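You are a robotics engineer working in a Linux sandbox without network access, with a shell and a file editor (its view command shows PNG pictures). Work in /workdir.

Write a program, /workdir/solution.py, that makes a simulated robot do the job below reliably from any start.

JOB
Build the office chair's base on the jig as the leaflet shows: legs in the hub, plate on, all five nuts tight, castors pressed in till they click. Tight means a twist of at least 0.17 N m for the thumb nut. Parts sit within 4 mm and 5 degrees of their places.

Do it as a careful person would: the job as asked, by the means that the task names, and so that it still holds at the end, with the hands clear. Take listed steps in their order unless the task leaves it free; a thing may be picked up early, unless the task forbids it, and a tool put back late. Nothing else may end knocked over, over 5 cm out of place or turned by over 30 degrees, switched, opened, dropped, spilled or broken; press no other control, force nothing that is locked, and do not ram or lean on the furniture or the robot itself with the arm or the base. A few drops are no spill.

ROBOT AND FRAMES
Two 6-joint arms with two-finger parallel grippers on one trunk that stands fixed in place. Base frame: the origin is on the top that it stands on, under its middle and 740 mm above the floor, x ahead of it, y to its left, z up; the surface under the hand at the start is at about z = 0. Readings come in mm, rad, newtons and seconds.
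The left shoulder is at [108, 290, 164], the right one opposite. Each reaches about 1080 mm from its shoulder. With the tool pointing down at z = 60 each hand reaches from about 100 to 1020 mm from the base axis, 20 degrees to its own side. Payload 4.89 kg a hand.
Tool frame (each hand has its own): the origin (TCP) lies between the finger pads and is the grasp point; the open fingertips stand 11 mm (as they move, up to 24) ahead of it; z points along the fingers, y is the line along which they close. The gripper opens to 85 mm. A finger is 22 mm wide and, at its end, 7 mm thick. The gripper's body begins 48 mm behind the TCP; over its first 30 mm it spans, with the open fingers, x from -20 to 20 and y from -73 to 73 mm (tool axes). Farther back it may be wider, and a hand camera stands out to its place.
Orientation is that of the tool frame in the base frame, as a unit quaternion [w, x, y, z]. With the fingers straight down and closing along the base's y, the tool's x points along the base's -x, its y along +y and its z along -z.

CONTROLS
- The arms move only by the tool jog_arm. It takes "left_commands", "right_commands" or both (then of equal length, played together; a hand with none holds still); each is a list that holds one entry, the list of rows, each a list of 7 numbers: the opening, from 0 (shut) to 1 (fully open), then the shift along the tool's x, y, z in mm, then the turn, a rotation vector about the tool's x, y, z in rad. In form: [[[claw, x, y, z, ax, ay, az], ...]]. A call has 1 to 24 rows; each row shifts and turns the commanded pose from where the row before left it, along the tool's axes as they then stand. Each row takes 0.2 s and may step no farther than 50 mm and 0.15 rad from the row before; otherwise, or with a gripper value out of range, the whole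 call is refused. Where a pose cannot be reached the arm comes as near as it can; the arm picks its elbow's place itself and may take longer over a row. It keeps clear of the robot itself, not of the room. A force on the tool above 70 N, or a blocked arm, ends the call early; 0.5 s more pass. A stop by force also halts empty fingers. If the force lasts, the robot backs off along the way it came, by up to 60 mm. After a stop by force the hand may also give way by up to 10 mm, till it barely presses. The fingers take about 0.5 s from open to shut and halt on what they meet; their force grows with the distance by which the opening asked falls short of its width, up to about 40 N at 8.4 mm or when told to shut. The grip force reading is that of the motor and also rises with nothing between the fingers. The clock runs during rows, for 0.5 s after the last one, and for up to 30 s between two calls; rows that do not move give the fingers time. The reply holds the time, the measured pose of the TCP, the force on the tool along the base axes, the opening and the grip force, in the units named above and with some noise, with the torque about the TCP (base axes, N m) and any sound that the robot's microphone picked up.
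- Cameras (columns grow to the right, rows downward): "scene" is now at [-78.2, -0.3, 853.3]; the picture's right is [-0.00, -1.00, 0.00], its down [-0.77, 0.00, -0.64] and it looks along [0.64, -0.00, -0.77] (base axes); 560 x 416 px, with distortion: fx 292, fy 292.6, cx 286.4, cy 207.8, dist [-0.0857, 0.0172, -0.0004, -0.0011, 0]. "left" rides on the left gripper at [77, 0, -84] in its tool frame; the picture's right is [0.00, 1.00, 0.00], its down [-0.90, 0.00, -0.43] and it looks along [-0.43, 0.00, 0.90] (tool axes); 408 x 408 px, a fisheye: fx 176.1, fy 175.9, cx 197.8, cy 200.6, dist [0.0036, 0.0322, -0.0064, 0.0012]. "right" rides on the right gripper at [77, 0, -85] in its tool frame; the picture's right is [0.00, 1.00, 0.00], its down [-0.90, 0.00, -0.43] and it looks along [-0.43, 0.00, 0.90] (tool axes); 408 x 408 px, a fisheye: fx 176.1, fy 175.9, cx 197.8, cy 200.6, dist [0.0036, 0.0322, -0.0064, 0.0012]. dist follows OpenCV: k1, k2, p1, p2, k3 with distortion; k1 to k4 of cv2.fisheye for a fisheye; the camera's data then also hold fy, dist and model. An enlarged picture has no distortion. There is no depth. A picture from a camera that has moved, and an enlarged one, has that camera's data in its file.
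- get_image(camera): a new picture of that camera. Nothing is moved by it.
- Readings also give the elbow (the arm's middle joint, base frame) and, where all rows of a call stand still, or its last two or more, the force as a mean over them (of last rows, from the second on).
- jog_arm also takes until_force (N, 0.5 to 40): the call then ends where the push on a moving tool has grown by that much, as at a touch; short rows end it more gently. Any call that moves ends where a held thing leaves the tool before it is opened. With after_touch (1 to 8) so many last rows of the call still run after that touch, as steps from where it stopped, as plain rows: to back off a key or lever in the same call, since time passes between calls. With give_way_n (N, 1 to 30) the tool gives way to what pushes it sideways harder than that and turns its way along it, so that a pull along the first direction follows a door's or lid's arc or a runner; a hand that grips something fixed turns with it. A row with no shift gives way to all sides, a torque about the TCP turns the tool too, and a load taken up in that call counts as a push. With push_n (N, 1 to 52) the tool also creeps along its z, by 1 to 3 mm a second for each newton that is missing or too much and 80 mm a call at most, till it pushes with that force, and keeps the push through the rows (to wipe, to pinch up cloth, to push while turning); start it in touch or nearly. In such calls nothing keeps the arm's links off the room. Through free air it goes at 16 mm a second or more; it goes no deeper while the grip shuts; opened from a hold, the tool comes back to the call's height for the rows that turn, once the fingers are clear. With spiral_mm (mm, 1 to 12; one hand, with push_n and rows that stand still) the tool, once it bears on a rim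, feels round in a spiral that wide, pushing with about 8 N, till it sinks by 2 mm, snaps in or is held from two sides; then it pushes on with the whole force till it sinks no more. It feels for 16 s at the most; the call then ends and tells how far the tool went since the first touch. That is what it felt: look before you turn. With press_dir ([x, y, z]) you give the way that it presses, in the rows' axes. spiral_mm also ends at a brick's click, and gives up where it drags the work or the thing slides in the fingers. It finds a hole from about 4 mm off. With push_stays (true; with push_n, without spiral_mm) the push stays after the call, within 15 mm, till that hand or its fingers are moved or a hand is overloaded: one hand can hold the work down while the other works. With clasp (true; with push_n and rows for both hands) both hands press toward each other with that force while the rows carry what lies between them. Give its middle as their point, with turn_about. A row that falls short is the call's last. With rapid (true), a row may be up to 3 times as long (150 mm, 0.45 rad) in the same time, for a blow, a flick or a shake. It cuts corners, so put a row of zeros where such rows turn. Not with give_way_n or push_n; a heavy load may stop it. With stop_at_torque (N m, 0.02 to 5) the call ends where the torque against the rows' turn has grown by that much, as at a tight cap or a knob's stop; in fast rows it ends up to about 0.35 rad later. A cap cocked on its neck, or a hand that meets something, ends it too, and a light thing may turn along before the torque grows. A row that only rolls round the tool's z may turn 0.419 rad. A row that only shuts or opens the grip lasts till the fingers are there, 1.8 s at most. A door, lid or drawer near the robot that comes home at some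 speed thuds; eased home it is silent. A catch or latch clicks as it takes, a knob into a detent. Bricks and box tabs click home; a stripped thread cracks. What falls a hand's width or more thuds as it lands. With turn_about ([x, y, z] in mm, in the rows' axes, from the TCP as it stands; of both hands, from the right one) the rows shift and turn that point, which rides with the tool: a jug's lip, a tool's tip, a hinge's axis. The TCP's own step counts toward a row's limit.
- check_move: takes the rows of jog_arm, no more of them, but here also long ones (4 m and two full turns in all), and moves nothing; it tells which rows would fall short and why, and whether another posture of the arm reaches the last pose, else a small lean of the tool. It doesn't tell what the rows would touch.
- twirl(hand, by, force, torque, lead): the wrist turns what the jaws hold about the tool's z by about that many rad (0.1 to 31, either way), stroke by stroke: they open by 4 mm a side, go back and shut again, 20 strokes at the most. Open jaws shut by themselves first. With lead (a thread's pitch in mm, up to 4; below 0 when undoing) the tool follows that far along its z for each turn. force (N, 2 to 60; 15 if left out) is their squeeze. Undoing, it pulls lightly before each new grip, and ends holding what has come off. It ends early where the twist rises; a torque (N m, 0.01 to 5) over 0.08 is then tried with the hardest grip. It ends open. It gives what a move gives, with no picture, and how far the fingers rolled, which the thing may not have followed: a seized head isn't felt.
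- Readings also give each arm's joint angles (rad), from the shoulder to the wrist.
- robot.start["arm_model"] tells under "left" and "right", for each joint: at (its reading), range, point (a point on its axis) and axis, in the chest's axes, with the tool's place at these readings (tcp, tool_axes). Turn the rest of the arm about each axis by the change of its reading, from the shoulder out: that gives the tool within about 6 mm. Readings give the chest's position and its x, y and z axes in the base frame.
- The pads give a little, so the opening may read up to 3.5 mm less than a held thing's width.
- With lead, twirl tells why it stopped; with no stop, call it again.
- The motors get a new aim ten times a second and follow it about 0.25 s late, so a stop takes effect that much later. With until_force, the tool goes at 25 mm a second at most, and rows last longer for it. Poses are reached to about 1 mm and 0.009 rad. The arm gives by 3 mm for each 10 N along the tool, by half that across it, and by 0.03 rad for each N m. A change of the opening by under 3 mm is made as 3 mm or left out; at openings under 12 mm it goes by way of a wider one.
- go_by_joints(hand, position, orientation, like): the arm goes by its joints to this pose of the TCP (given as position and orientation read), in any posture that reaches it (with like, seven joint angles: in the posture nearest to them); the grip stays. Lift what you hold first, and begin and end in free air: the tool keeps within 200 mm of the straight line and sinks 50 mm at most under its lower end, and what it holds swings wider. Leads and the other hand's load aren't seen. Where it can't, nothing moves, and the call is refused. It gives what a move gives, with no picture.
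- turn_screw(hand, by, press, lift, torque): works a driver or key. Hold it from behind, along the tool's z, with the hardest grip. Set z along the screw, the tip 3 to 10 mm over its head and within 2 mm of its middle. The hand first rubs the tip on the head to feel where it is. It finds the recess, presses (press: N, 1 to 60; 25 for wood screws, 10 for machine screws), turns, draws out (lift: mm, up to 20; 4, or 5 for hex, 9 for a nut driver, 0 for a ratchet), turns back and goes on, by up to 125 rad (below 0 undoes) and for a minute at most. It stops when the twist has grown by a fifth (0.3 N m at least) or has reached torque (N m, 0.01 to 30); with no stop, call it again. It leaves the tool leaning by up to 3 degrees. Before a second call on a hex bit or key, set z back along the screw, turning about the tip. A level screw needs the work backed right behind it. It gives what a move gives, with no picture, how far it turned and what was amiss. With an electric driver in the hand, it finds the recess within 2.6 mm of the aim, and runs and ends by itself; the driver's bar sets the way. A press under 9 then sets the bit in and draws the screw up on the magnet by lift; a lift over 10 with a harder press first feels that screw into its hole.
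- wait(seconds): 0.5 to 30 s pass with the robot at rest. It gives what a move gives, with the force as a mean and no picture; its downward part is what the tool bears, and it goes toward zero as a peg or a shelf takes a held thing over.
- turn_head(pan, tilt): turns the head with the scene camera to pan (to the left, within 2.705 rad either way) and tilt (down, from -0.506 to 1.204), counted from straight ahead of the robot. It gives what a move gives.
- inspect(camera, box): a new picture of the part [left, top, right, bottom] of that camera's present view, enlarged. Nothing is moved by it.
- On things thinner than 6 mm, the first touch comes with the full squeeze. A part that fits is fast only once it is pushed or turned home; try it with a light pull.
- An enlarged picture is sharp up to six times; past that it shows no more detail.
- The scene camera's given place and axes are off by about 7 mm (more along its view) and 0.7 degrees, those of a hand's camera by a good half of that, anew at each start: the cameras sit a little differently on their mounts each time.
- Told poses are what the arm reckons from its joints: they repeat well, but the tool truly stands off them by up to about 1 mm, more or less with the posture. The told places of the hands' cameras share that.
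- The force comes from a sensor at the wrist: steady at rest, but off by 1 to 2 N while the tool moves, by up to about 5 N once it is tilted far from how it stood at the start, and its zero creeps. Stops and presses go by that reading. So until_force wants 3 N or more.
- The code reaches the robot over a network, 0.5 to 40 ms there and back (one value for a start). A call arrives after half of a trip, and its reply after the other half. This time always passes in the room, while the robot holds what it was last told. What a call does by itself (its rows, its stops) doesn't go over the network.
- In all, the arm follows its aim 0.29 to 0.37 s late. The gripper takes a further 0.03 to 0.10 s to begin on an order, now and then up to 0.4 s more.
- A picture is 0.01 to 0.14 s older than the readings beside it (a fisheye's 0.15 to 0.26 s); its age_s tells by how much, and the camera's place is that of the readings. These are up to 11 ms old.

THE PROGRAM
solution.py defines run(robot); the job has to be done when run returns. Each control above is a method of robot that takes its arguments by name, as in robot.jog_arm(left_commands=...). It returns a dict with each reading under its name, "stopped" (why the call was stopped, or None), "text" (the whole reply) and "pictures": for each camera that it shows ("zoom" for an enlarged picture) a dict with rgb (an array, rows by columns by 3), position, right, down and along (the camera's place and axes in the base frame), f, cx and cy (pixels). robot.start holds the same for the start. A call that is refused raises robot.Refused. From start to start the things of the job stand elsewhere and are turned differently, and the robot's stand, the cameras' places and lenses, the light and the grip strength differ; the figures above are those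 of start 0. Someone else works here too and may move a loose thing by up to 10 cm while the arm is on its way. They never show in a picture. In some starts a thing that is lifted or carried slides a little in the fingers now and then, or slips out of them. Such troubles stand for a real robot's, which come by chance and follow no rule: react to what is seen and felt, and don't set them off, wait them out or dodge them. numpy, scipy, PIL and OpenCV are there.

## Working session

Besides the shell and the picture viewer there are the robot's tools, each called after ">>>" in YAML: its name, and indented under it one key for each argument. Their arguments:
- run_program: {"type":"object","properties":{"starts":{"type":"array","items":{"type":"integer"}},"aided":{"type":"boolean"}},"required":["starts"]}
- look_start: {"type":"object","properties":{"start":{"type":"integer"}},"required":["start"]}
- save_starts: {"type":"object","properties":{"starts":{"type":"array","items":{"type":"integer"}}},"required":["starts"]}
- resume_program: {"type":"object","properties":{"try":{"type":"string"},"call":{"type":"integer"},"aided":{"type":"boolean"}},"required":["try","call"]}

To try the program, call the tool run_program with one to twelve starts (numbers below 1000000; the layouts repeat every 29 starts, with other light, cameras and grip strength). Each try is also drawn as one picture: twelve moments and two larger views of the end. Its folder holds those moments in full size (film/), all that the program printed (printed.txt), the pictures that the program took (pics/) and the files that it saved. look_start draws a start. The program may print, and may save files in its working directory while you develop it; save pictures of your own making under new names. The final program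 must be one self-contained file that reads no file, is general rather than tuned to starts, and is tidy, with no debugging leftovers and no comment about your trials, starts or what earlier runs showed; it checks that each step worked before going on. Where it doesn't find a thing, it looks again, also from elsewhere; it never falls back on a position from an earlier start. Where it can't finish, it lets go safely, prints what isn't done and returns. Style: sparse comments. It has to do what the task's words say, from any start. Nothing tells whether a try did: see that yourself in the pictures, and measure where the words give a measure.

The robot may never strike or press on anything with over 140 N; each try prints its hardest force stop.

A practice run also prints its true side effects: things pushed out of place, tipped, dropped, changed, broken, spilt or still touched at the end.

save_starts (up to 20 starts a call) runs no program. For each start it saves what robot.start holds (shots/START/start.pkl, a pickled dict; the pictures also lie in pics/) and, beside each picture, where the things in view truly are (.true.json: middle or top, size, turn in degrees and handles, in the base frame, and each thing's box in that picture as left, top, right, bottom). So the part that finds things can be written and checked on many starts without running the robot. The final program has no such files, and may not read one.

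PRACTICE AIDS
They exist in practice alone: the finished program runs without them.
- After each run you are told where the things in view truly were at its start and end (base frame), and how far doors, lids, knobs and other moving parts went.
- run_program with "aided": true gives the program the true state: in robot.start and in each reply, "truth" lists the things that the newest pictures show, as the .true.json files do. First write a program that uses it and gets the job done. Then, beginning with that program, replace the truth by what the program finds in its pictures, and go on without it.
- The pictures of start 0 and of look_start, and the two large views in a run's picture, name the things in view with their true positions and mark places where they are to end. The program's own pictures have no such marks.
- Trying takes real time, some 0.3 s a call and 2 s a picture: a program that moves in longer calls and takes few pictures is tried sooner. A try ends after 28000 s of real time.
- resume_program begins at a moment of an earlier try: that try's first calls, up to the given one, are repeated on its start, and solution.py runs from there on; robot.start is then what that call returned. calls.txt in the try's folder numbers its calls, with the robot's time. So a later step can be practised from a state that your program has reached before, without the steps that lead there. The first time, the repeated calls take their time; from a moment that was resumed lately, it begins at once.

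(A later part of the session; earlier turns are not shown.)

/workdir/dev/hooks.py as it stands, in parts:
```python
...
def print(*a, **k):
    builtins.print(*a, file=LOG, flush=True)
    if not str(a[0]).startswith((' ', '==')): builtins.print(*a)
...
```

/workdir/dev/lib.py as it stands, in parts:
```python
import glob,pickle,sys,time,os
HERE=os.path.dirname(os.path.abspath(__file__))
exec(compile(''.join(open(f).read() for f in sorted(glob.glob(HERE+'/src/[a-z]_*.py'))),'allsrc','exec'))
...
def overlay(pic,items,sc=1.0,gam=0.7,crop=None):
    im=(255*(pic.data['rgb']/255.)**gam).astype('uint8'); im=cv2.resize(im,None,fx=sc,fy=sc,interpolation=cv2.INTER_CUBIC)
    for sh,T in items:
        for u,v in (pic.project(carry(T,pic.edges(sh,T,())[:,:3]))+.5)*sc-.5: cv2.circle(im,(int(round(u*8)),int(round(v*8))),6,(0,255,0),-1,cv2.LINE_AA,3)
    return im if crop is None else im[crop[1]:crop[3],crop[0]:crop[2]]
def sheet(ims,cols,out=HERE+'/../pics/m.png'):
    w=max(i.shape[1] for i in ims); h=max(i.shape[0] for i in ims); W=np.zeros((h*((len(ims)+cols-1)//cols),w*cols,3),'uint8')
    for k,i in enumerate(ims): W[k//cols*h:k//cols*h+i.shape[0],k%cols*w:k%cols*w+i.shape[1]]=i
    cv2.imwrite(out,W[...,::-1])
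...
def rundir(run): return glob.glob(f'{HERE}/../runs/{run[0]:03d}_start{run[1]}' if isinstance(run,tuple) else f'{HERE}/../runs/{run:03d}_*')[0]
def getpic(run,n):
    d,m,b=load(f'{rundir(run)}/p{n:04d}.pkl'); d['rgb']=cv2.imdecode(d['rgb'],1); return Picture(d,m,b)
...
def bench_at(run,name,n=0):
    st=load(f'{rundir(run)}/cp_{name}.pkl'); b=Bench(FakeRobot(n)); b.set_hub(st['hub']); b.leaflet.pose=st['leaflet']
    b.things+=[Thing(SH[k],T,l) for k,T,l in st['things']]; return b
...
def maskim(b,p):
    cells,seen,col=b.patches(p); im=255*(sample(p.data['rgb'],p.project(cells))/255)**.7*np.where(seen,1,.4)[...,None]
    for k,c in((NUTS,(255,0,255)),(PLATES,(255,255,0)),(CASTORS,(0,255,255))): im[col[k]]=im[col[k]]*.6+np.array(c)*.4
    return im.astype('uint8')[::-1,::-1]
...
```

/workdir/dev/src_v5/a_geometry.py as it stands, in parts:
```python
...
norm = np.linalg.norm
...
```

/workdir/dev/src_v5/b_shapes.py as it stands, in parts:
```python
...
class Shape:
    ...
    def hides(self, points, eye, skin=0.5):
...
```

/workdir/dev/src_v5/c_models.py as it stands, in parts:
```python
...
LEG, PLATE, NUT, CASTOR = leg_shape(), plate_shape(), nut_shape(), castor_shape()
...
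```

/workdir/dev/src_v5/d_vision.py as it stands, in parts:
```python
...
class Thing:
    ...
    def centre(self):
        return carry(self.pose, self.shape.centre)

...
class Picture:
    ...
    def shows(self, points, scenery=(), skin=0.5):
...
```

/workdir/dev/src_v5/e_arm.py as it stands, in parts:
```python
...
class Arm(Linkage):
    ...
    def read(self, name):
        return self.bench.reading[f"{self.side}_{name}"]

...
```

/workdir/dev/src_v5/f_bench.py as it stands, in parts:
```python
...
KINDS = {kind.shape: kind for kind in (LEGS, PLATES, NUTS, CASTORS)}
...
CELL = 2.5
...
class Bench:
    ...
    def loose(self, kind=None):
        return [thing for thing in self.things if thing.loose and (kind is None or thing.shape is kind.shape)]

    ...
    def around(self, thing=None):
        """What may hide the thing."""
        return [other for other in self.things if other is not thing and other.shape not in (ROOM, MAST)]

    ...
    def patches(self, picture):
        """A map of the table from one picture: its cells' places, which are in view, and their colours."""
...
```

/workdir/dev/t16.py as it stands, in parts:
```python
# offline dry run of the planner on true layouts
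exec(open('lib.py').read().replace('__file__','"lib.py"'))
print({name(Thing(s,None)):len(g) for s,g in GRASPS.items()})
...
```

```bash
cd /workdir/dev; grep -l leant ../runs/029*/log.txt; grep -h "hardest press" ../runs/029*/log.txt | head -3 | cut -c1-250; for s in 9 10 11 12; do echo "--- $s"; grep "recognise leg\|^==\|study leg\|look_at" ../runs/029_start$s/log.txt | cut -c1-190 | head -34; done
```

```text
../runs/029_start14/log.txt
--- 9
== finding the jig call 0 t=0.0 real 0 missing [5, 1, 5, 5]
  look_at #48 [695.9 215.1   0. ] 380
    recognise leg [51] -> [625.4 408.6   4.8] ypr [ -9.4  -9.1 -86.6] 0.64 20 | est-true [ 14.8 730.6  11.8] yaw 90.0 tilt 10 19.7s
    recognise leg [52] -> [632.8 245.1  52.6] ypr [  28.7    1.  -175.3] 0.52 2 | est-true [  9.1 674.9  41.9] yaw 90.0 tilt 10 28.3s
    recognise leg [53] -> [606.3 422.1  33.9] ypr [157.3   1.7  84.4] 0.37 -13 | est-true [-60.1 829.3  11.5] yaw 90.0 tilt 10 10.6s
  look_at #61 [516.3 425.3   0. ] 380
  look_at #66 [816.3 444.9   0. ] 380
  look_at #68 [ 685.1 -354.9    0. ] 380
    recognise leg [72] -> [ 520.  -506.6   53. ] ypr [90.   9.7  0.1] 0.98 140 | est-true [0.1 0.5 0.9] yaw 90.0 tilt 10 11.5s
    recognise leg [73] -> [ 839.9 -506.5   54.6] ypr [89.7 10.2  0.6] 0.88 116 | est-true [0.8 0.3 1.3] yaw 90.0 tilt 10 13.8s
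    recognise leg [74] -> [ 599.9 -506.8   53.2] ypr [89.8  9.7 -0.5] 0.98 142 | est-true [0.4 0.3 1.1] yaw 90.0 tilt 10 10.1s
  look_at #74 [ 624.9 -434.8    0. ] 280
    recognise leg [77] -> [ 760.6 -506.7   53.7] ypr [90.1  9.4  0.6] 0.82 92 | est-true [0.4 0.5 2.3] yaw 90.0 tilt 10 10.7s
== leg 1 call 77 t=154.3 real 307 missing [0, 0, 0, 0]
    study leg [113, 115] [ 1.  -0.1 -0.2 -0.4  0.1  0. ] 0.90 208 | est-true [1.1 0.4 0.7] yaw 90.0 tilt 10
    recognise leg [113, 115] -> [ 520.9 -506.6   53.1] ypr [89.9  9.8 -1. ] 0.91 215 | est-true [1.3 0.4 0.7] yaw 90.0 tilt 10 11.2s
== leg 2 call 129 t=282.9 real 446 missing [0, 0, 0, 0]
    study leg [133, 135] [ 0.5 -0.  -1.6 -0.3  0.1 -0.1] 0.89 199 | est-true [0.9 0.5 0.7] yaw 90.0 tilt 10
    recognise leg [133, 135] -> [ 761.  -506.7   52.4] ypr [90.   9.6  0.2] 0.88 199 | est-true [0.9 0.5 0.7] yaw 90.0 tilt 10 6.2s
== leg 3 call 150 t=326.4 real 484 missing [0, 0, 0, 0]
    study leg [154, 156] [ 0.2  0.  -0.5  0.7 -0.   0.1] 0.87 193 | est-true [0.6 0.4 0.6] yaw 90.0 tilt 10
    recognise leg [154, 156] -> [ 600.5 -506.7   52.6] ypr [90.   9.7  0.2] 0.88 195 | est-true [0.6 0.4 0.6] yaw 90.0 tilt 10 18.1s
== leg 4 call 169 t=366.9 real 531 missing [0, 0, 0, 0]
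    study leg [173, 175] [-0.   0.1 -0.3 -0.3 -0.5  0.3] 0.93 221 | est-true [0.7 0.4 1. ] yaw 90.0 tilt 10
    recognise leg [173, 175] -> [ 840.6 -506.7   53. ] ypr [89.9  9.7  0.2] 0.94 222 | est-true [0.8 0.4 1. ] yaw 90.0 tilt 10 14.4s
== leg 5 call 190 t=412.7 real 577 missing [0, 0, 0, 0]
    study leg [194, 196] [ 2.2 -0.8 -1.7  5.8 -0.1  0.4] 0.21 -85 | est-true [ 14.  181.8 -23.9] yaw 72.0 tilt 0
    recognise leg [194, 196] -> [608.7 376.4 -19.4] ypr [   1.5   -9.8 -175.2] 0.66 46 | est-true [ -3.3 187.7 -35. ] yaw 72.0 tilt 0 28.4s
    study leg [199, 201] [-2.3 -0.   0.3 -0.5 -0.1 -0.1] 0.67 50 | est-true [ -5.6 187.7 -34.8] yaw 72.0 tilt 0
    recognise leg [199, 201] -> [606.  376.  -18.9] ypr [   1.6   -9.7 -175.8] 0.68 48 | est-true [ -6.  187.7 -34.7] yaw 72.0 tilt 0 16.9s
    study leg [204, 206] [-1.7 -0.2 -0.5  0.3  0.1  0. ] 0.66 46 | est-true [ -7.3 187.5 -35.2] yaw 72.0 tilt 0
    recognise leg [204, 206] -> [602.5 376.1 -19.8] ypr [   1.6   -9.9 -175.5] 0.68 48 | est-true [ -9.6 187.5 -35.2] yaw 72.0 tilt 0 25.0s
    study leg [209, 211] [-1.6  0.1  0.3 -0.1 -0.1 -0.1] 0.67 49 | est-true [-11.1 187.6 -34.9] yaw 72.0 tilt 0
    recognise leg [209, 211] -> [605.4 376.1 -19.3] ypr [   1.6   -9.8 -175.6] 0.66 44 | est-true [ -6.6 187.6 -34.9] yaw 72.0 tilt 0 14.5s
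--- 10
== finding the jig call 0 t=0.0 real 0 missing [5, 1, 5, 5]
  look_at #51 [644.7 214.6   0. ] 380
    recognise leg [54] -> [400.7 404.8  18.7] ypr [-11.3  -3.4 -81.6] 0.53 11 | est-true [  0.6 721.7   9.5] yaw 90.0 tilt 10 5.6s
    recognise leg [55] -> [682.5 382.6 -15.5] ypr [-175.9  -15.5 -175.3] 0.55 10 | est-true [-14.  728.9  17.6] yaw 90.0 tilt 10 11.6s
    recognise leg [56] -> [680.8 374.2  -2. ] ypr [-179.1  -10.3 -173.3] 0.57 10 | est-true [-19.9 728.8  17.6] yaw 90.0 tilt 10 21.3s
  look_at #66 [464.5 424.4   0. ] 380
  look_at #70 [764.5 444.7   0. ] 380
  look_at #73 [ 635.3 -355.5    0. ] 380
    recognise leg [77] -> [ 549.8 -506.7   52.7] ypr [90.1  9.6 -0.3] 0.88 116 | est-true [-0.4  0.5  0.7] yaw 90.0 tilt 10 12.4s
    recognise leg [78] -> [ 470.2 -506.9   52.5] ypr [90.3  9.8  0.7] 0.83 103 | est-true [-0.8  0.1  0.1] yaw 90.0 tilt 10 12.7s
    recognise leg [79] -> [ 629.7 -505.    23.5] ypr [  90.     0.7 -178.7] 0.81 45 | est-true [-0.2  5.9 13.9] yaw 90.0 tilt 10 13.6s
== leg 1 call 79 t=143.4 real 271 missing [0, 0, 0, 0]
    study leg [101, 103] [ 0.7 -0.1  1.5 -0.  -0.1 -0.2] 0.84 181 | est-true [-0.1 -0.   1.5] yaw 90.0 tilt 10
    recognise leg [101, 103] -> [ 470.4 -507.1   53.7] ypr [90.1  9.7  0.7] 0.84 182 | est-true [-0.1 -0.   1.5] yaw 90.0 tilt 10 14.6s
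== leg 2 call 117 t=240.0 real 381 missing [0, 0, 0, 0]
    study leg [121, 123] [ 0.5 -0.5  0.   0.2 -0.2  0. ] 0.83 174 | est-true [ 0.  -0.   0.8] yaw 90.0 tilt 10
    recognise leg [121, 123] -> [ 550.4 -507.3   52.1] ypr [90.1  9.4  0.4] 0.83 175 | est-true [-0.1  0.   0.8] yaw 90.0 tilt 10 12.9s
== leg 3 call 137 t=282.4 real 426 missing [0, 0, 0, 0]
    study leg [141, 143] [2.3 2.1 1.5 2.4 0.5 2.2] 0.14 -82 | est-true [ 11.8 231.7 -23. ] yaw 144.0 tilt 0
    recognise leg [141, 143] -> [464.1 386.  -14. ] ypr [ -2.1  -9.  179.4] 0.63 30 | est-true [-96.4 188.7 -31.8] yaw 72.0 tilt 0 32.8s
    study leg [146, 148] [-2.8 -0.7 -1.5 -0.4 -3.2 -0.5] 0.26 -45 | est-true [ -7.8 236.2 -17.9] yaw 144.0 tilt 0
    recognise leg [146, 148] -> [724.4 378.7 -18.1] ypr [179.1  -9.4 172.4] 0.57 20 | est-true [-138.9  187.9  -34.9] yaw 72.0 tilt 0 20.6s
    study leg [152, 154] [ 0.3 -1.3 -3.4 -0.3  3.4  0. ] 0.79 83 | est-true [ 0.1  4.6 10.5] yaw 90.0 tilt 10
    recognise leg [152, 154] -> [ 630.2 -506.9   52.8] ypr [90.   9.6 -0.7] 0.89 210 | est-true [0.4 0.3 1. ] yaw 90.0 tilt 10 17.5s
    study leg [157, 159] [-0.2 -0.3  0.2  0.1 -0.1  0. ] 0.89 208 | est-true [0.1 0.  1.2] yaw 90.0 tilt 10
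    recognise leg [157, 159] -> [ 630.1 -507.2   52.8] ypr [90.   9.5 -0.6] 0.90 210 | est-true [0.1 0.  1.2] yaw 90.0 tilt 10 9.6s
== leg 4 call 172 t=371.8 real 568 missing [0, 0, 0, 0]
    study leg [177, 179] [-4.  -0.4 -1.2 -2.5  0.7 -0.4] 0.62 30 | est-true [-100.4  188.3  -33.1] yaw 72.0 tilt 0
    recognise leg [177, 179] -> [457.1 376.7 -18. ] ypr [   1.4   -9.6 -174.4] 0.65 41 | est-true [-103.7  187.5  -34.3] yaw 72.0 tilt 0 18.5s
    study leg [182, 184] [ 1.2 -0.8  0.   2.   0.3  0.4] 0.57 20 | est-true [-137.6  187.1  -34.9] yaw 72.0 tilt 0
    recognise leg [182, 184] -> [410.5 385.3 -15.7] ypr [ -2.1  -9.2 178.2] 0.60 27 | est-true [-150.2  188.2  -32.9] yaw 72.0 tilt 0 28.3s
    study leg [187, 189] [-2.3 -0.3  0.  -0.3  0.  -0.1] 0.64 38 | est-true [-106.   187.3  -34.3] yaw 72.0 tilt 0
    recognise leg [187, 189] -> [463.4 376.7 -18.3] ypr [   1.3   -9.6 -174.2] 0.67 46 | est-true [-97.4 187.3 -34.6] yaw 72.0 tilt 0 20.3s
    study leg [192, 194] [-3.1 -0.  -0.2 -0.2  0.2 -0.1] 0.55 18 | est-true [-153.4  188.2  -33.1] yaw 72.0 tilt 0
--- 11
== finding the jig call 0 t=0.0 real 0 missing [5, 1, 5, 5]
  look_at #49 [644.6 215.6   0. ] 380
    recognise leg [52] -> [687.4 383.4 -21.9] ypr [-179.1  -10.8 -177.1] 0.58 9 | est-true [-13.  737.4  -1.1] yaw 90.0 tilt 10 2.6s
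    recognise leg [53] -> [687.  271.4  32.6] ypr [-166.1   -3.3  -97.4] 0.58 27 | est-true [-15.2 599.1  25.6] yaw 90.0 tilt 10 7.2s
    recognise leg [54] -> [437.2 433.8 -10.2] ypr [  -3.4   -8.2 -171.6] 0.53 7 | est-true [ 38.9 779.4   3.8] yaw 90.0 tilt 10 8.5s
  look_at #64 [464.7 425.7   0. ] 380
  look_at #67 [764.7 445.5   0. ] 380
  look_at #69 [ 634.3 -354.4    0. ] 380
    recognise leg [73] -> [ 549.5 -506.5   53.5] ypr [89.9  9.9 -0.6] 0.98 142 | est-true [-0.2  0.5  0.9] yaw 90.0 tilt 10 11.5s
    recognise leg [74] -> [ 470.4 -506.1   54.2] ypr [90.3 10.2 -0. ] 0.95 132 | est-true [-0.2  0.7  0.7] yaw 90.0 tilt 10 12.5s
    recognise leg [75] -> [ 789.8 -506.4   53.9] ypr [89.7 10.   0.5] 0.89 116 | est-true [0.3 0.5 1. ] yaw 90.0 tilt 10 13.7s
    recognise leg [76] -> [ 630.3 -506.5   54.2] ypr [90.   9.9 -0.5] 0.89 104 | est-true [0.3 0.4 1.4] yaw 90.0 tilt 10 13.0s
== leg 1 call 76 t=133.2 real 261 missing [0, 0, 0, 0]
    study leg [79, 81] [-0.1 -0.1  0.3 -0.4 -0.6 -0.3] 0.90 213 | est-true [-0.3  0.5  1. ] yaw 90.0 tilt 10
    recognise leg [79, 81] -> [ 469.6 -506.6   52.9] ypr [90.   9.6 -0.6] 0.91 217 | est-true [-0.2  0.5  1. ] yaw 90.0 tilt 10 26.2s
== leg 2 call 95 t=186.4 real 321 missing [0, 0, 0, 0]
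    study leg [99, 101] [-0.2  0.1 -0.1  1.1 -0.2  0. ] 0.83 172 | est-true [-0.4  0.6  0.8] yaw 90.0 tilt 10
    recognise leg [99, 101] -> [ 549.6 -506.5   52.9] ypr [90.   9.7  0.7] 0.83 175 | est-true [-0.4  0.6  0.8] yaw 90.0 tilt 10 15.2s
== leg 3 call 114 t=226.6 real 367 missing [0, 0, 0, 0]
    study leg [118, 120] [-0.7  0.4 -0.3  0.5 -0.3 -0.1] 0.89 205 | est-true [-0.4  0.8  1.2] yaw 90.0 tilt 10
    recognise leg [118, 120] -> [ 629.5 -506.3   53.1] ypr [89.9  9.6  0.1] 0.89 207 | est-true [-0.4  0.8  1.2] yaw 90.0 tilt 10 8.6s
== leg 4 call 135 t=267.9 real 405 missing [0, 0, 0, 0]
    study leg [138, 140] [-0.9  0.4  0.1 -0.1 -0.3  0.3] 0.88 198 | est-true [-0.5  0.8  1. ] yaw 90.0 tilt 10
    recognise leg [138, 140] -> [ 789.7 -506.2   53.2] ypr [90.   9.7  0.4] 0.89 203 | est-true [-0.5  0.8  1. ] yaw 90.0 tilt 10 6.0s
== leg 5 call 153 t=305.6 real 439 missing [0, 0, 0, 0]
    study leg [157, 159] [ 1.3 -1.2  1.5  1.9 -0.9 -0.3] 0.53 16 | est-true [ -1.7 245.2 -33.6] yaw 144.0 tilt 0
    recognise leg [157, 159] -> [758.5 374.8 -16.4] ypr [178.2  -9.3 176.5] 0.72 45 | est-true [-105.8  187.1  -33.4] yaw 72.0 tilt 0 23.9s
    study leg [162, 164] [ 4.   0.3 -0.8 -0.8  0.5 -0.1] 0.60 34 | est-true [-101.8  187.5  -34.2] yaw 72.0 tilt 0
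    recognise leg [162, 164] -> [787.9 375.2 -17.8] ypr [178.2  -9.6 176. ] 0.70 54 | est-true [-76.1 187.4 -33.9] yaw 72.0 tilt 0 26.8s
    study leg [167, 169] [ 2.4  0.  -0.5 -0.5  0.1 -0.2] 0.62 40 | est-true [-73.7 187.4 -34.3] yaw 72.0 tilt 0
    recognise leg [167, 169] -> [511.2 376.4 -18.6] ypr [   1.4   -9.8 -175.6] 0.58 26 | est-true [-50.8 187.4 -34.2] yaw 72.0 tilt 0 20.4s
    study leg [172, 174] [ 3.   0.  -0.3 -0.2  0.1 -0. ] 0.64 43 | est-true [-70.7 187.4 -34.7] yaw 72.0 tilt 0
    recognise leg [172, 174] -> [493.2 376.3 -18.7] ypr [   1.5   -9.7 -175.3] 0.62 38 | est-true [-68.7 187.4 -34.6] yaw 72.0 tilt 0 26.7s
    study leg [177, 179] [ 1.5 -0.1  0.8  0.4 -0.1  0.1] 0.61 37 | est-true [-69.3 187.3 -33.8] yaw 72.0 tilt 0
--- 12
== finding the jig call 0 t=0.0 real 0 missing [5, 1, 5, 5]
  look_at #48 [695.4  64.9   0. ] 380
    recognise leg [51] -> [801.4 205.1  24.9] ypr [173.    1.4 173.1] 0.62 13 | est-true [-32.7 729.   13.1] yaw 90.0 tilt 10 11.2s
    recognise leg [52] -> [596.1 223.2   0.1] ypr [172.5  -4.3 174.6] 0.34 -14 | est-true [-76.4 748.5   3.9] yaw 90.0 tilt 10 10.0s
    recognise leg [53] -> [990.7 -84.7   2.4] ypr [127.6  -5.7 176.6] 0.43 -6 | est-true [ 56.8 542.3   9.9] yaw 90.0 tilt 10 18.0s
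    recognise leg [54] -> [727.8 230.3 -12. ] ypr [178.9  -7.3 164.6] 0.71 2 | est-true [-24.7 736.7  -0.7] yaw 90.0 tilt 10 11.2s
  look_at #64 [515.7 275.2   0. ] 380
  look_at #67 [815.8 294.8   0. ] 380
  look_at #70 [ 684.5 -505.     0. ] 380
    recognise leg [74] -> [ 599.1 -656.7   53.3] ypr [89.9  9.8 -0.6] 0.96 136 | est-true [-0.5  0.3  0.8] yaw 90.0 tilt 10 14.5s
    recognise leg [75] -> [ 519.2 -656.7   52.9] ypr [90.   9.7 -0. ] 0.95 132 | est-true [-0.8  0.4  0.8] yaw 90.0 tilt 10 13.1s
    recognise leg [76] -> [ 839.6 -656.7   51.9] ypr [89.9  9.7  0.5] 0.85 106 | est-true [-0.1  0.4 -0.3] yaw 90.0 tilt 10 14.1s
== leg 1 call 76 t=140.3 real 276 missing [0, 0, 0, 0]
    study leg [100, 102] [ 1.  -0.2 -0.1 -0.7 -0.  -0.1] 0.87 198 | est-true [0.1 0.2 0.6] yaw 90.0 tilt 10
    recognise leg [100, 102] -> [ 519.7 -656.9   52.7] ypr [89.9  9.7 -0.8] 0.87 198 | est-true [0.1 0.2 0.6] yaw 90.0 tilt 10 6.5s
== leg 2 call 118 t=255.4 real 384 missing [0, 0, 0, 0]
    study leg [122, 124] [-0.3 -0.3  0.9 -0.3 -0.2  0. ] 0.88 202 | est-true [-0.4  0.1  0.6] yaw 90.0 tilt 10
    recognise leg [122, 124] -> [ 839.4 -657.    52.4] ypr [89.9  9.6  0.1] 0.89 202 | est-true [-0.4  0.1  0.6] yaw 90.0 tilt 10 4.6s
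== leg 3 call 138 t=294.8 real 417 missing [0, 0, 0, 0]
    study leg [142, 144] [ 0.4 -0.1  0.1  0.2 -0.2  0. ] 0.88 203 | est-true [-0.1  0.2  0.8] yaw 90.0 tilt 10
    recognise leg [142, 144] -> [ 599.8 -656.9   52.8] ypr [90.   9.7  0.4] 0.88 204 | est-true [-0.3  0.2  0.8] yaw 90.0 tilt 10 15.2s
== leg 4 call 157 t=334.2 real 462 missing [0, 0, 0, 0]
    study leg [161, 163] [-2.3  1.1 -0.4 -3.1 -0.4 -1.1] 0.23 -43 | est-true [-116.   182.   -21.3] yaw 73.0 tilt 0
    recognise leg [161, 163] -> [484.9 226.8 -17.2] ypr [   1.3   -9.4 -174.1] 0.65 39 | est-true [-124.9  187.3  -33.9] yaw 73.0 tilt 0 32.1s
    study leg [166, 168] [ 0.1 -0.  -1.2  2.6  1.2 -0.3] 0.52 15 | est-true [-14.6 245.7 -35.9] yaw 144.0 tilt 0
    recognise leg [166, 168] -> [751.8 225.9 -19.4] ypr [178.6  -9.8 175. ] 0.64 36 | est-true [ 10.8 243.8 -35.2] yaw 144.0 tilt 0 23.7s
    study leg [171, 174] [-2.2 -0.5 -0.3 -1.7  0.3 -0.4] 0.65 46 | est-true [-127.1  186.8  -34.2] yaw 73.0 tilt 0
    recognise leg [171, 174] -> [497.2 225.  -17.8] ypr [   1.7   -9.6 -175.9] 0.66 48 | est-true [-112.7  186.8  -34. ] yaw 73.0 tilt 0 14.7s
    study leg [177, 179] [0.1 0.2 1.5 0.8 0.1 0.2] 0.62 39 | est-true [ 10.8 244.1 -33.7] yaw 144.0 tilt 0
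    recognise leg [177, 179] -> [767.5 225.6 -18.2] ypr [178.4  -9.9 175.9] 0.63 42 | est-true [-144.5  187.1  -33.6] yaw 73.0 tilt 0 24.9s
    study leg [182, 184] [ 0.6 -0.1  0.1  0.2  0.4  0. ] 0.65 46 | est-true [-112.1  186.7  -33.9] yaw 73.0 tilt 0
    recognise leg [182, 184] -> [472.6 225.1 -18. ] ypr [   1.6   -9.7 -175.6] 0.67 50 | est-true [-137.3  186.7  -33.9] yaw 73.0 tilt 0 11.2s
    study leg [187, 189] [ 2.7 -0.3 -0.5  0.1  0.1  0.1] 0.60 35 | est-true [-141.7  186.8  -34.1] yaw 73.0 tilt 0
    recognise leg [187, 189] -> [740.4 225.6 -19.1] ypr [178.5  -9.8 175.4] 0.62 36 | est-true [ -0.6 243.8 -34.7] yaw 144.0 tilt 0 25.2s
```

```bash
cd /workdir/dev; cat > t25.py <<'EOF'
exec(open('lib.py').read().replace('__file__','"lib.py"'))
ims=[]
for s,n in ((9,50),(11,51),(10,53)):
    b=bench_at((29,s),'leg1',s); p=getpic((29,s),n)
    ims+= [overlay(p,[],1.3), cv2.resize(maskim(b,p),None,fx=1.05,fy=1.05)]
sheet(ims,2)
EOF
python3 t25.py; grep -n "leant" ../runs/029_start14/log.txt | cut -c1-420
```

```text
404:    #604 t=1921.3 jog_arm {'until_force': 5} p=[441.8, -110.7, 120.3] F=[-1.3, -1.6, 1.3] w=57.4 g=36.9 ['the left forearm leant on something, up to 6 N', 'stopped in row 12 (left hand): TOUCH']
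```

View /workdir/pics/m.png

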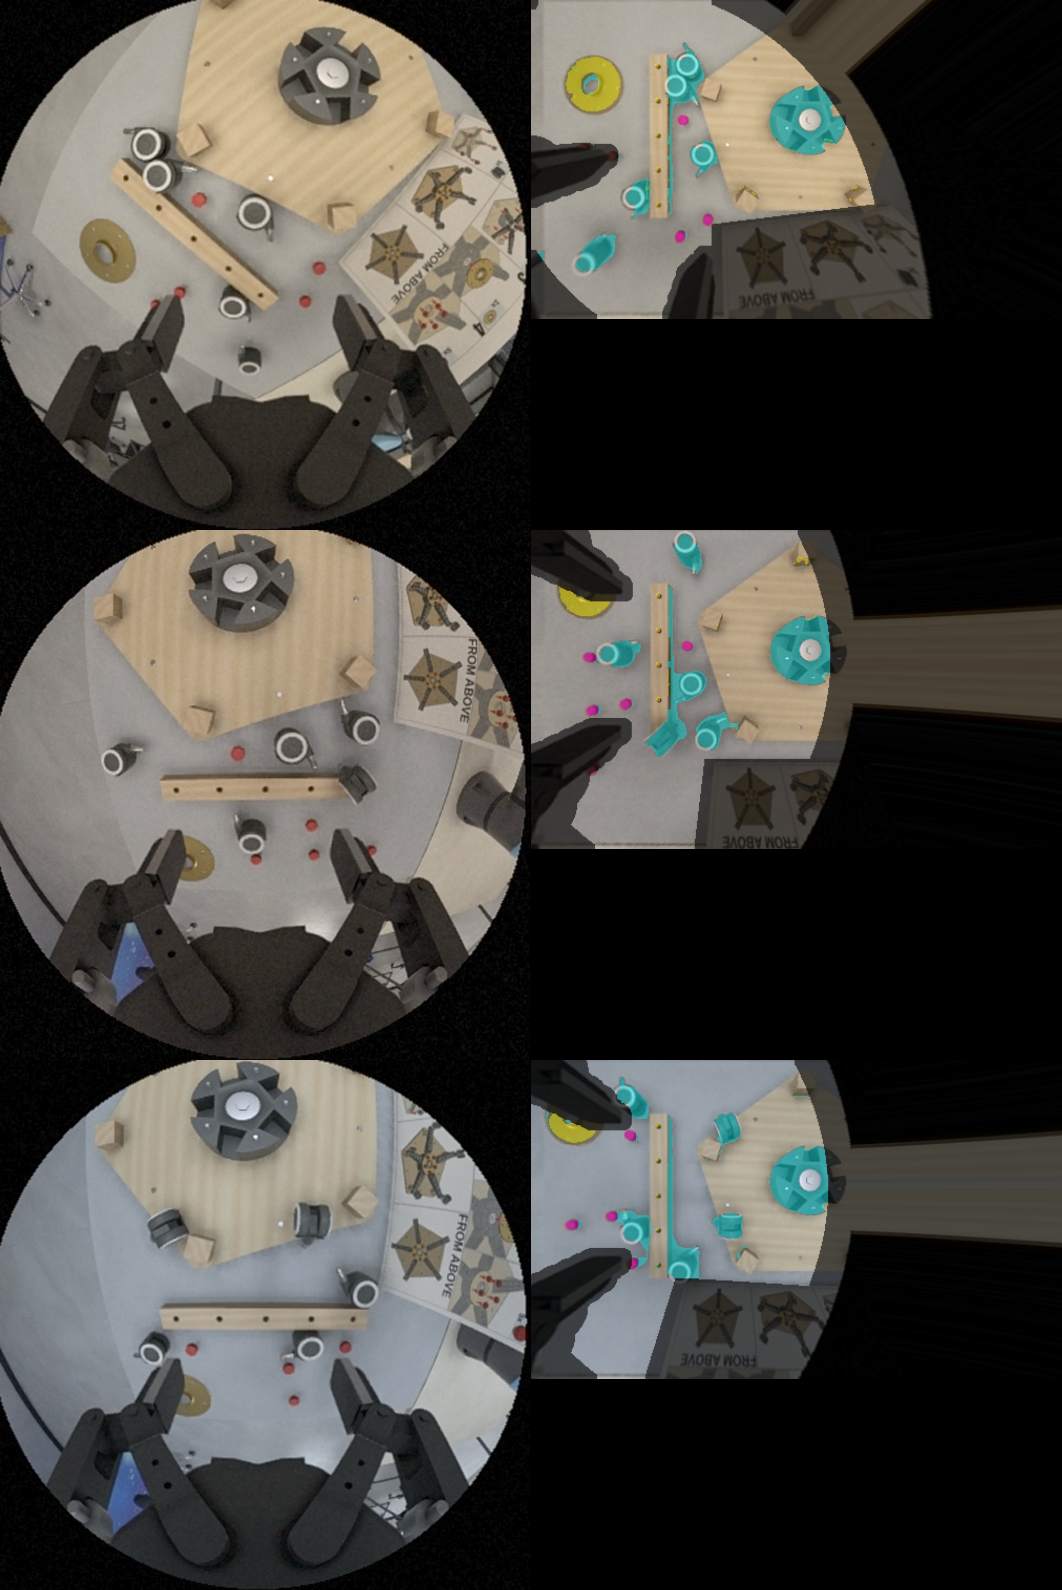

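```bash
cd /workdir/dev; cat > t26.py <<'EOF'
exec(open('lib.py').read().replace('__file__','"lib.py"'))
import re
res={}
for s in (2,3,6,7,9,10,11,12,13,14,15,16):
    b=bench_at((29,s),'leg1',0); L=open(rundir((29,s))+'/log.txt').read().split('== leg 1')[0]
    ns=[int(x) for x in re.findall(r'look_at #(\d+)',L)]
    files=sorted(int(f[-8:-4]) for f in glob.glob(rundir((29,s))+'/p0*.pkl'))
    for n in ns:
        p=getpic((29,s),min(f for f in files if f>n)); cells,seen,col=b.patches(p)
        for t in b.loose():
            near=seen&(norm(cells-t.centre,axis=2)<2*t.shape.radius); near[near]=t.hides(cells[near],p.eye,1.5); near[near]=p.shows(cells[near],b.around(t))
            k=KINDS[t.shape]
            if near.sum()*CELL**2>k.area*.5:
                ph=t.shape is LEG and t.centre[1]>0
                res.setdefault(k.name+'*'*int(ph),[]).append(col[k][near].mean())
for k,v in res.items(): print(k,len(v),np.sort(v)[:12],np.median(v),np.max(v))
EOF
python3 t26.py
```

```text
thumb nut 163 [0.77 0.8  0.83 0.83 0.85 0.85 0.85 0.85 0.87 0.87 0.87 0.87] 0.9811320754716981 1.0
castor 171 [0.39 0.41 0.42 0.52 0.6  0.64 0.65 0.67 0.68 0.68 0.68 0.69] 0.8090909090909091 0.9976851851851852
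leg 62 [0.32 0.4  0.43 0.64 0.73 0.83 0.87 0.88 0.88 0.89 0.9  0.91] 0.9744262735230438 0.9974538510502864
leg* 5 [0.08 0.16 0.17 0.26 0.37] 0.16710875331564987 0.36561743341404357
clamp plate 1 [0.1] 0.10028653295128939 0.10028653295128939
```

```bash
cd /workdir/dev; grep -n -B22 -A14 "held thing left\|lost its load" ../runs/029_start2/log.txt | grep -v "fitted" | cut -c1-210 | head -120
```

```text
282-   -> width 48.1
283-  press_home #395 
284-    #396 t=1418.7 jog_arm {'push_n': 16} p=[875.8, 44.9, 126.0] F=[-0.6, 2.5, 16.0] w=48.1 g=45.4 []
285-    #397 t=1420.5 jog_arm {'push_n': 20} p=[875.5, 44.9, 125.0] F=[-1.1, 2.9, 19.2] w=48.1 g=45.4 ['heard: snap']
286-    #398 t=1422.3 jog_arm {'push_n': 2} p=[875.3, 44.8, 125.1] F=[0.4, 1.8, 2.7] w=48.1 g=45.4 []
287-== castor 2 call 400 t=1425.3 real 1352 missing [0, 0, 0, 0]
288-    study castor [403, 405] [-0.2  0.5 -0.  -0.   0.1 -0.1] 0.83 150 | est-true [0.2 0.9 0.8] yaw -125.0 tilt 90
289-    recognise castor [403, 405] -> [488.3 501.2  24.9] ypr [-125.5    0.    90.3] 0.83 150 | est-true [0.2 0.9 0.8] yaw -125.0 tilt 90 4.0s
290-  take #405 left castor at [461.2 495.9  24.8] cost 9.8 w 57 g [20.  7. 33.] ypr [ -90.  -60. -180.] to seat [ 409.2 -103.6   82.7] ypr [-54.   0.   0.]
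291-    glance castor [407] [ 0.3  0.   0.4 -0.2 -0.   0. ] 0.93 112 | est-true [0.5 1.  1.2] yaw -125.0 tilt 90
292-   -> width 57.2
293-  insert #410 
295-    hover leg [414] [ 0.7  0.4 -0.   0.  -0.   0.1] 0.81 18 | est-true [-0.6  0.5  1.8] yaw -144.0 tilt 0
296-    #416 t=1462.2 jog_arm {'until_force': 5} p=[429.7, -115.6, 118.2] F=[-0.8, -2.1, 2.4] w=57.2 g=45.3 ['stopped in row 12 (left hand): TOUCH']
297-   -> depth [ 0.7  1.1  2.6 -0.1  0.1  0.4]
298-    study castor [422, 424] [-0.9  0.3  0.   0.   2.7 -0.4] 0.81 120 | est-true [-0.6  0.6  1.3] yaw -54.0 tilt 0
299-    recognise castor [422, 424] -> [ 408.9 -101.9   87. ] ypr [-54.    3.9   0.1] 0.81 124 | est-true [-0.6  0.8  1.6] yaw -54.0 tilt 0 10.8s
300-  take #424 right castor at [ 422.  -120.1  104.6] cost 0.0 w 48.0 g [12.   0.  42.9] ypr [180.   0. 180.] to seat [ 692.1 -195.7   82.7] ypr [-72.   0.   0.]
301-    glance castor [426] [-0.7  0.5 -0.4 -0.1  0.1  0.2] 0.84 64 | est-true [-0.7  0.4  1.1] yaw -54.0 tilt 0
302-   -> width 48.1
303-  insert #429 
304:    #430 t=1497.8 jog_arm {} p=[651.7, -181.3, 171.6] F=[-0.2, 0.7, 1.0] w=0.0 g=35.9 ['heard: thud', 'stopped in row 10 (right hand): the held thing left the tool']
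305:castor 2: the right arm was stopped: stopped in row 10 (right hand): the held thing left the tool; the commanded pose is now the measured one
306-  look_at #430 [ 651.7 -181.3    0. ] 300
307-    recognise castor [433] -> [ 674.1 -556.3   20.9] ypr [-2.8 44.8 -0.3] 0.79 79 | est-true [-1.3  0.5  2.2] yaw -2.0 tilt 45 2.0s
308-    study castor [437, 439] [-0.1  0.2 -2.1 -1.   0.1 -0.4] 0.81 145 | est-true [0.4 0.9 0.7] yaw -135.0 tilt 90
309-    recognise castor [437, 439] -> [617.  283.7  24.9] ypr [-134.8    0.2   90.2] 0.82 148 | est-true [0.4 0.9 0.7] yaw -135.0 tilt 90 7.7s
310-  take #439 left castor at [589.4 282.9  24.7] cost 11.2 w 57 g [20.  7. 33.] ypr [ -90.  -60. -180.] to seat [692.3 285.8  82.7] ypr [-18.   0.   0.]
311-    glance castor [441] [ 0.7  0.   0.7 -0.1  0.1  0.4] 0.92 110 | est-true [1.1 0.9 1.5] yaw -135.0 tilt 90
312-   -> width 57.6
313-  insert #444 
315-    hover leg [447] [ 0.2 -0.6  0.  -0.  -0.   0.1] 0.94 33 | est-true [-0.8  0.7  1.9] yaw 72.0 tilt 0
316-    #449 t=1542.3 jog_arm {'until_force': 5} p=[715.7, 286.8, 118.1] F=[-0.5, -1.8, 2.3] w=57.6 g=45.3 ['stopped in row 12 (left hand): TOUCH']
317-   -> depth [ 0.6 -0.   2.8 -0.2  0.1  0.2]
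318-    study castor [455, 457] [-0.1 -0.6 -0.2  0.  -0.5 -0.2] 0.84 153 | est-true [-0.1  0.9  1.2] yaw -18.0 tilt 0
319-    recognise castor [455, 457] -> [693.1 285.   85. ] ypr [-18.   -0.5  -0.2] 0.84 151 | est-true [-0.   0.9  1.2] yaw -18.0 tilt 0 11.9s
320-  take #457 left castor at [711.8 279.  104.2] cost 0.3 w 48.0 g [10.   0.  42.6] ypr [180.  15. 180.] to seat [ 692.1 -195.7   82.7] ypr [-72.   0.   0.]
321-    glance castor [459] [ 0.1  0.2  0.  -0.1 -0.  -0. ] 0.71 46 | est-true [-0.1  1.3  1.3] yaw -18.0 tilt 0
322-   -> width 48.1
323:    #462 t=1573.3 jog_arm {'until_force': 14} p=[702.5, 280.8, 176.9] F=[-0.3, -1.6, 5.8] w=0.0 g=36.7 ['stopped in row 11 (left hand): the held thing left the tool']
324:castor 2: the left hand has lost its load
325-  look_at #462 [702.5 280.8   0. ] 300
326-    recognise castor [466] -> [706.3 281.6  92.7] ypr [-14.6 -10.4  -1.4] 0.84 56 | est-true [ 4.2 -1.   2. ] yaw -15.0 tilt 8 3.9s
327-    study castor [471, 473] [-1.9  0.4 -1.7  0.2  4.8 -0.2] 0.74 129 | est-true [ 2.2 -0.6  0.3] yaw -15.0 tilt 8
328-    recognise castor [471, 473] -> [694.5 284.9  97.6] ypr [-15.2   8.5  -1.2] 0.77 148 | est-true [-1.6  0.4  0.4] yaw -15.0 tilt 8 24.9s
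329-  take #473 left castor at [716.4 279.4 113.4] cost 0.9 w 48.0 g [ 8.1  0.  41.8] ypr [180.  30. 180.] to seat [ 692.1 -195.7   82.7] ypr [-72.   0.   0.]
330-    glance castor [476] [ 1.1  0.5  0.9  0.2 -0.2 -0. ] 0.71 47 | est-true [-0.5  0.9  1.3] yaw -15.0 tilt 8
331-   -> width 48.5
332-  insert #479 
334-    hover leg [482] [ 1.1  1.3 -0.   0.  -0.   0. ] 0.96 27 | est-true [-0.1  1.   1.8] yaw -72.0 tilt 0
335-    #484 t=1630.0 jog_arm {'until_force': 5} p=[696.8, -202.9, 128.5] F=[0.0, -0.1, 1.7] w=48.5 g=45.1 ['stopped in row 12 (left hand): TOUCH']
336-   -> depth [-0.7  1.9  4.1 -0.1 -0.1 -0. ]
337-    glance castor [487] [-0.1 -0.3 -0.6  0.  -0.6 -0.1] 0.72 49 | est-true [-0.2  1.2  1.2] yaw -72.0 tilt 0
338-  take #487 right castor at [ 699.8 -213.8  105.2] cost 0.3 w 48.0 g [10.   0.  42.6] ypr [180.  15. 180.] to table [ 693.6 -194.7   86.2] ypr [-72.   0.   0.]
--
362-    hover leg [530] [ 1.2 -0.4  0.   0.   0.  -0. ] 0.92 68 | est-true [ 0.1 -0.1  1.9] yaw 72.0 tilt 0
363-    #532 t=1731.9 jog_arm {'until_force': 5} p=[695.9, 305.2, 122.0] F=[1.2, 1.2, 1.7] w=57.2 g=45.8 ['stopped in row 13 (left hand): TOUCH']
364-   -> depth [-0.5 -1.5  3.2  0.1  0.3  0. ]
365-    glance castor [535] [-0.3  0.5  0.2  0.4 -0.3 -0.3] 0.83 85 | est-true [-0.4  0.4  2. ] yaw 72.0 tilt 0
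366-  take #535 left castor at [699.6 304.4 105. ] cost 0.0 w 48.0 g [12.   0.  42.9] ypr [180.   0. 180.] to table [693.4 285.3  86. ] ypr [72.  0.  0.]
367-    glance castor [538] [ 0.1 -0.8 -0.3 -0.   0.1  0.1] 0.81 59 | est-true [-0.3 -0.4  1.6] yaw 72.0 tilt 0
368-   -> width 48.1
369-  press_home #540 
370-    #541 t=1747.8 jog_arm {'push_n': 16} p=[697.5, 295.5, 129.4] F=[-0.1, 0.5, 15.6] w=48.1 g=45.7 []
371-    #542 t=1749.6 jog_arm {'push_n': 20} p=[697.5, 295.4, 129.3] F=[-0.5, 0.9, 19.7] w=48.1 g=46.0 []
372-    #543 t=1751.4 jog_arm {'push_n': 24} p=[697.6, 295.4, 129.2] F=[-1.4, 0.7, 24.0] w=48.1 g=45.7 []
373-    #544 t=1753.2 jog_arm {'push_n': 28} p=[697.8, 295.6, 129.2] F=[-2.0, 0.5, 26.6] w=48.1 g=46.1 []
374-    #545 t=1755.1 jog_arm {'push_n': 32} p=[697.7, 295.6, 128.3] F=[-4.1, -1.0, 31.0] w=48.1 g=45.9 ['heard: snap']
375-    #546 t=1756.9 jog_arm {'push_n': 2} p=[696.9, 295.6, 128.3] F=[0.6, -0.6, 3.5] w=48.1 g=45.3 []
376-== castor 4 call 548 t=1759.9 real 1649 missing [0, 0, 0, 0]
377-  make_room #548 cost 15.8
378-    study castor [551, 553] [-0.   0.1 -0.  -0.5 -0.  -0.1] 0.83 150 | est-true [-0.1  0.2  0.6] yaw -99.0 tilt 90
379-    recognise castor [551, 553] -> [476.9 268.7  24.6] ypr [-99.6   0.1  89.8] 0.82 147 | est-true [-0.1  0.2  0.6] yaw -99.0 tilt 90 12.7s
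380-  take #553 left castor at [454.9 252.2  24.6] cost 15.8 w 53.5 g [16.   7.6 32.5] ypr [30.4 -8.6 85. ] to table [ 518.6 -283.7   24. ] ypr [-120.    0.   90.]
381-    glance castor [555] [-0.2  0.3 -0.   0.1  0.3  0. ] 0.82 62 | est-true [-0.3  0.5  0.6] yaw -99.0 tilt 90
382-   -> width 53.6
383:    #558 t=1787.3 jog_arm {'until_force': 14} p=[441.5, 257.9, 79.9] F=[-0.2, -1.2, 0.6] w=0.0 g=36.7 ['stopped in row 11 (left hand): the held thing left the tool']
384:castor 4: the left hand has lost its load
385-  look_at #558 [441.5 257.9   0. ] 300
386-    recognise castor [562] -> [455.2 258.6  24.8] ypr [-105.7   -0.    89.7] 0.86 79 | est-true [-0.5  0.5  0.9] yaw -106.0 tilt 90 6.1s
387-  make_room #562 cost 15.5
388-    study castor [565, 567] [0.1 0.1 0.4 0.4 0.2 0.1] 0.86 167 | est-true [-0.4  0.5  1.3] yaw -106.0 tilt 90
389-    recognise castor [565, 567] -> [455.3 258.7  25.3] ypr [-105.5   -0.1   90.1] 0.85 163 | est-true [-0.4  0.5  1.3] yaw -106.0 tilt 90 6.6s
390-  take #567 left castor at [431.6 244.5  25.3] cost 16.3 w 53.5 g [16.   7.6 32.5] ypr [-149.6    8.6  -85. ] to table [ 518.6 -283.7   24. ] ypr [-120.    0.   90.]
391-    glance castor [570] [ 0.3 -0.2  0.1  0.   0.1 -0.1] 0.93 111 | est-true [-0.2  0.4  1.4] yaw -106.0 tilt 90
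392-   -> width 53.6
393-  set_down #573 
395-    #579 t=1842.6 jog_arm {'until_force': 4} p=[483.7, -281.6, 33.7] F=[0.3, -0.5, 1.0] w=53.6 g=45.6 ['stopped in row 12 (left hand): TOUCH']
396-    study castor [586, 588] [-0.9  0.3 -1.2  0.6  0.1  0.1] 0.79 135 | est-true [-0.4  0.8  0.4] yaw -120.0 tilt 90
397-    recognise castor [586, 588] -> [ 518.1 -283.3   24.5] ypr [-119.9   -0.1   90.4] 0.79 135 | est-true [-0.3  0.8  0.4] yaw -120.0 tilt 90 4.6s
398-  take #588 right castor at [ 491.7 -291.2   24.4] cost 4.7 w 57 g [20.   7.8 31.1] ypr [ -90.  -75. -180.] to seat [ 409.2 -103.6   82.7] ypr [-144.    0.    0.]
```

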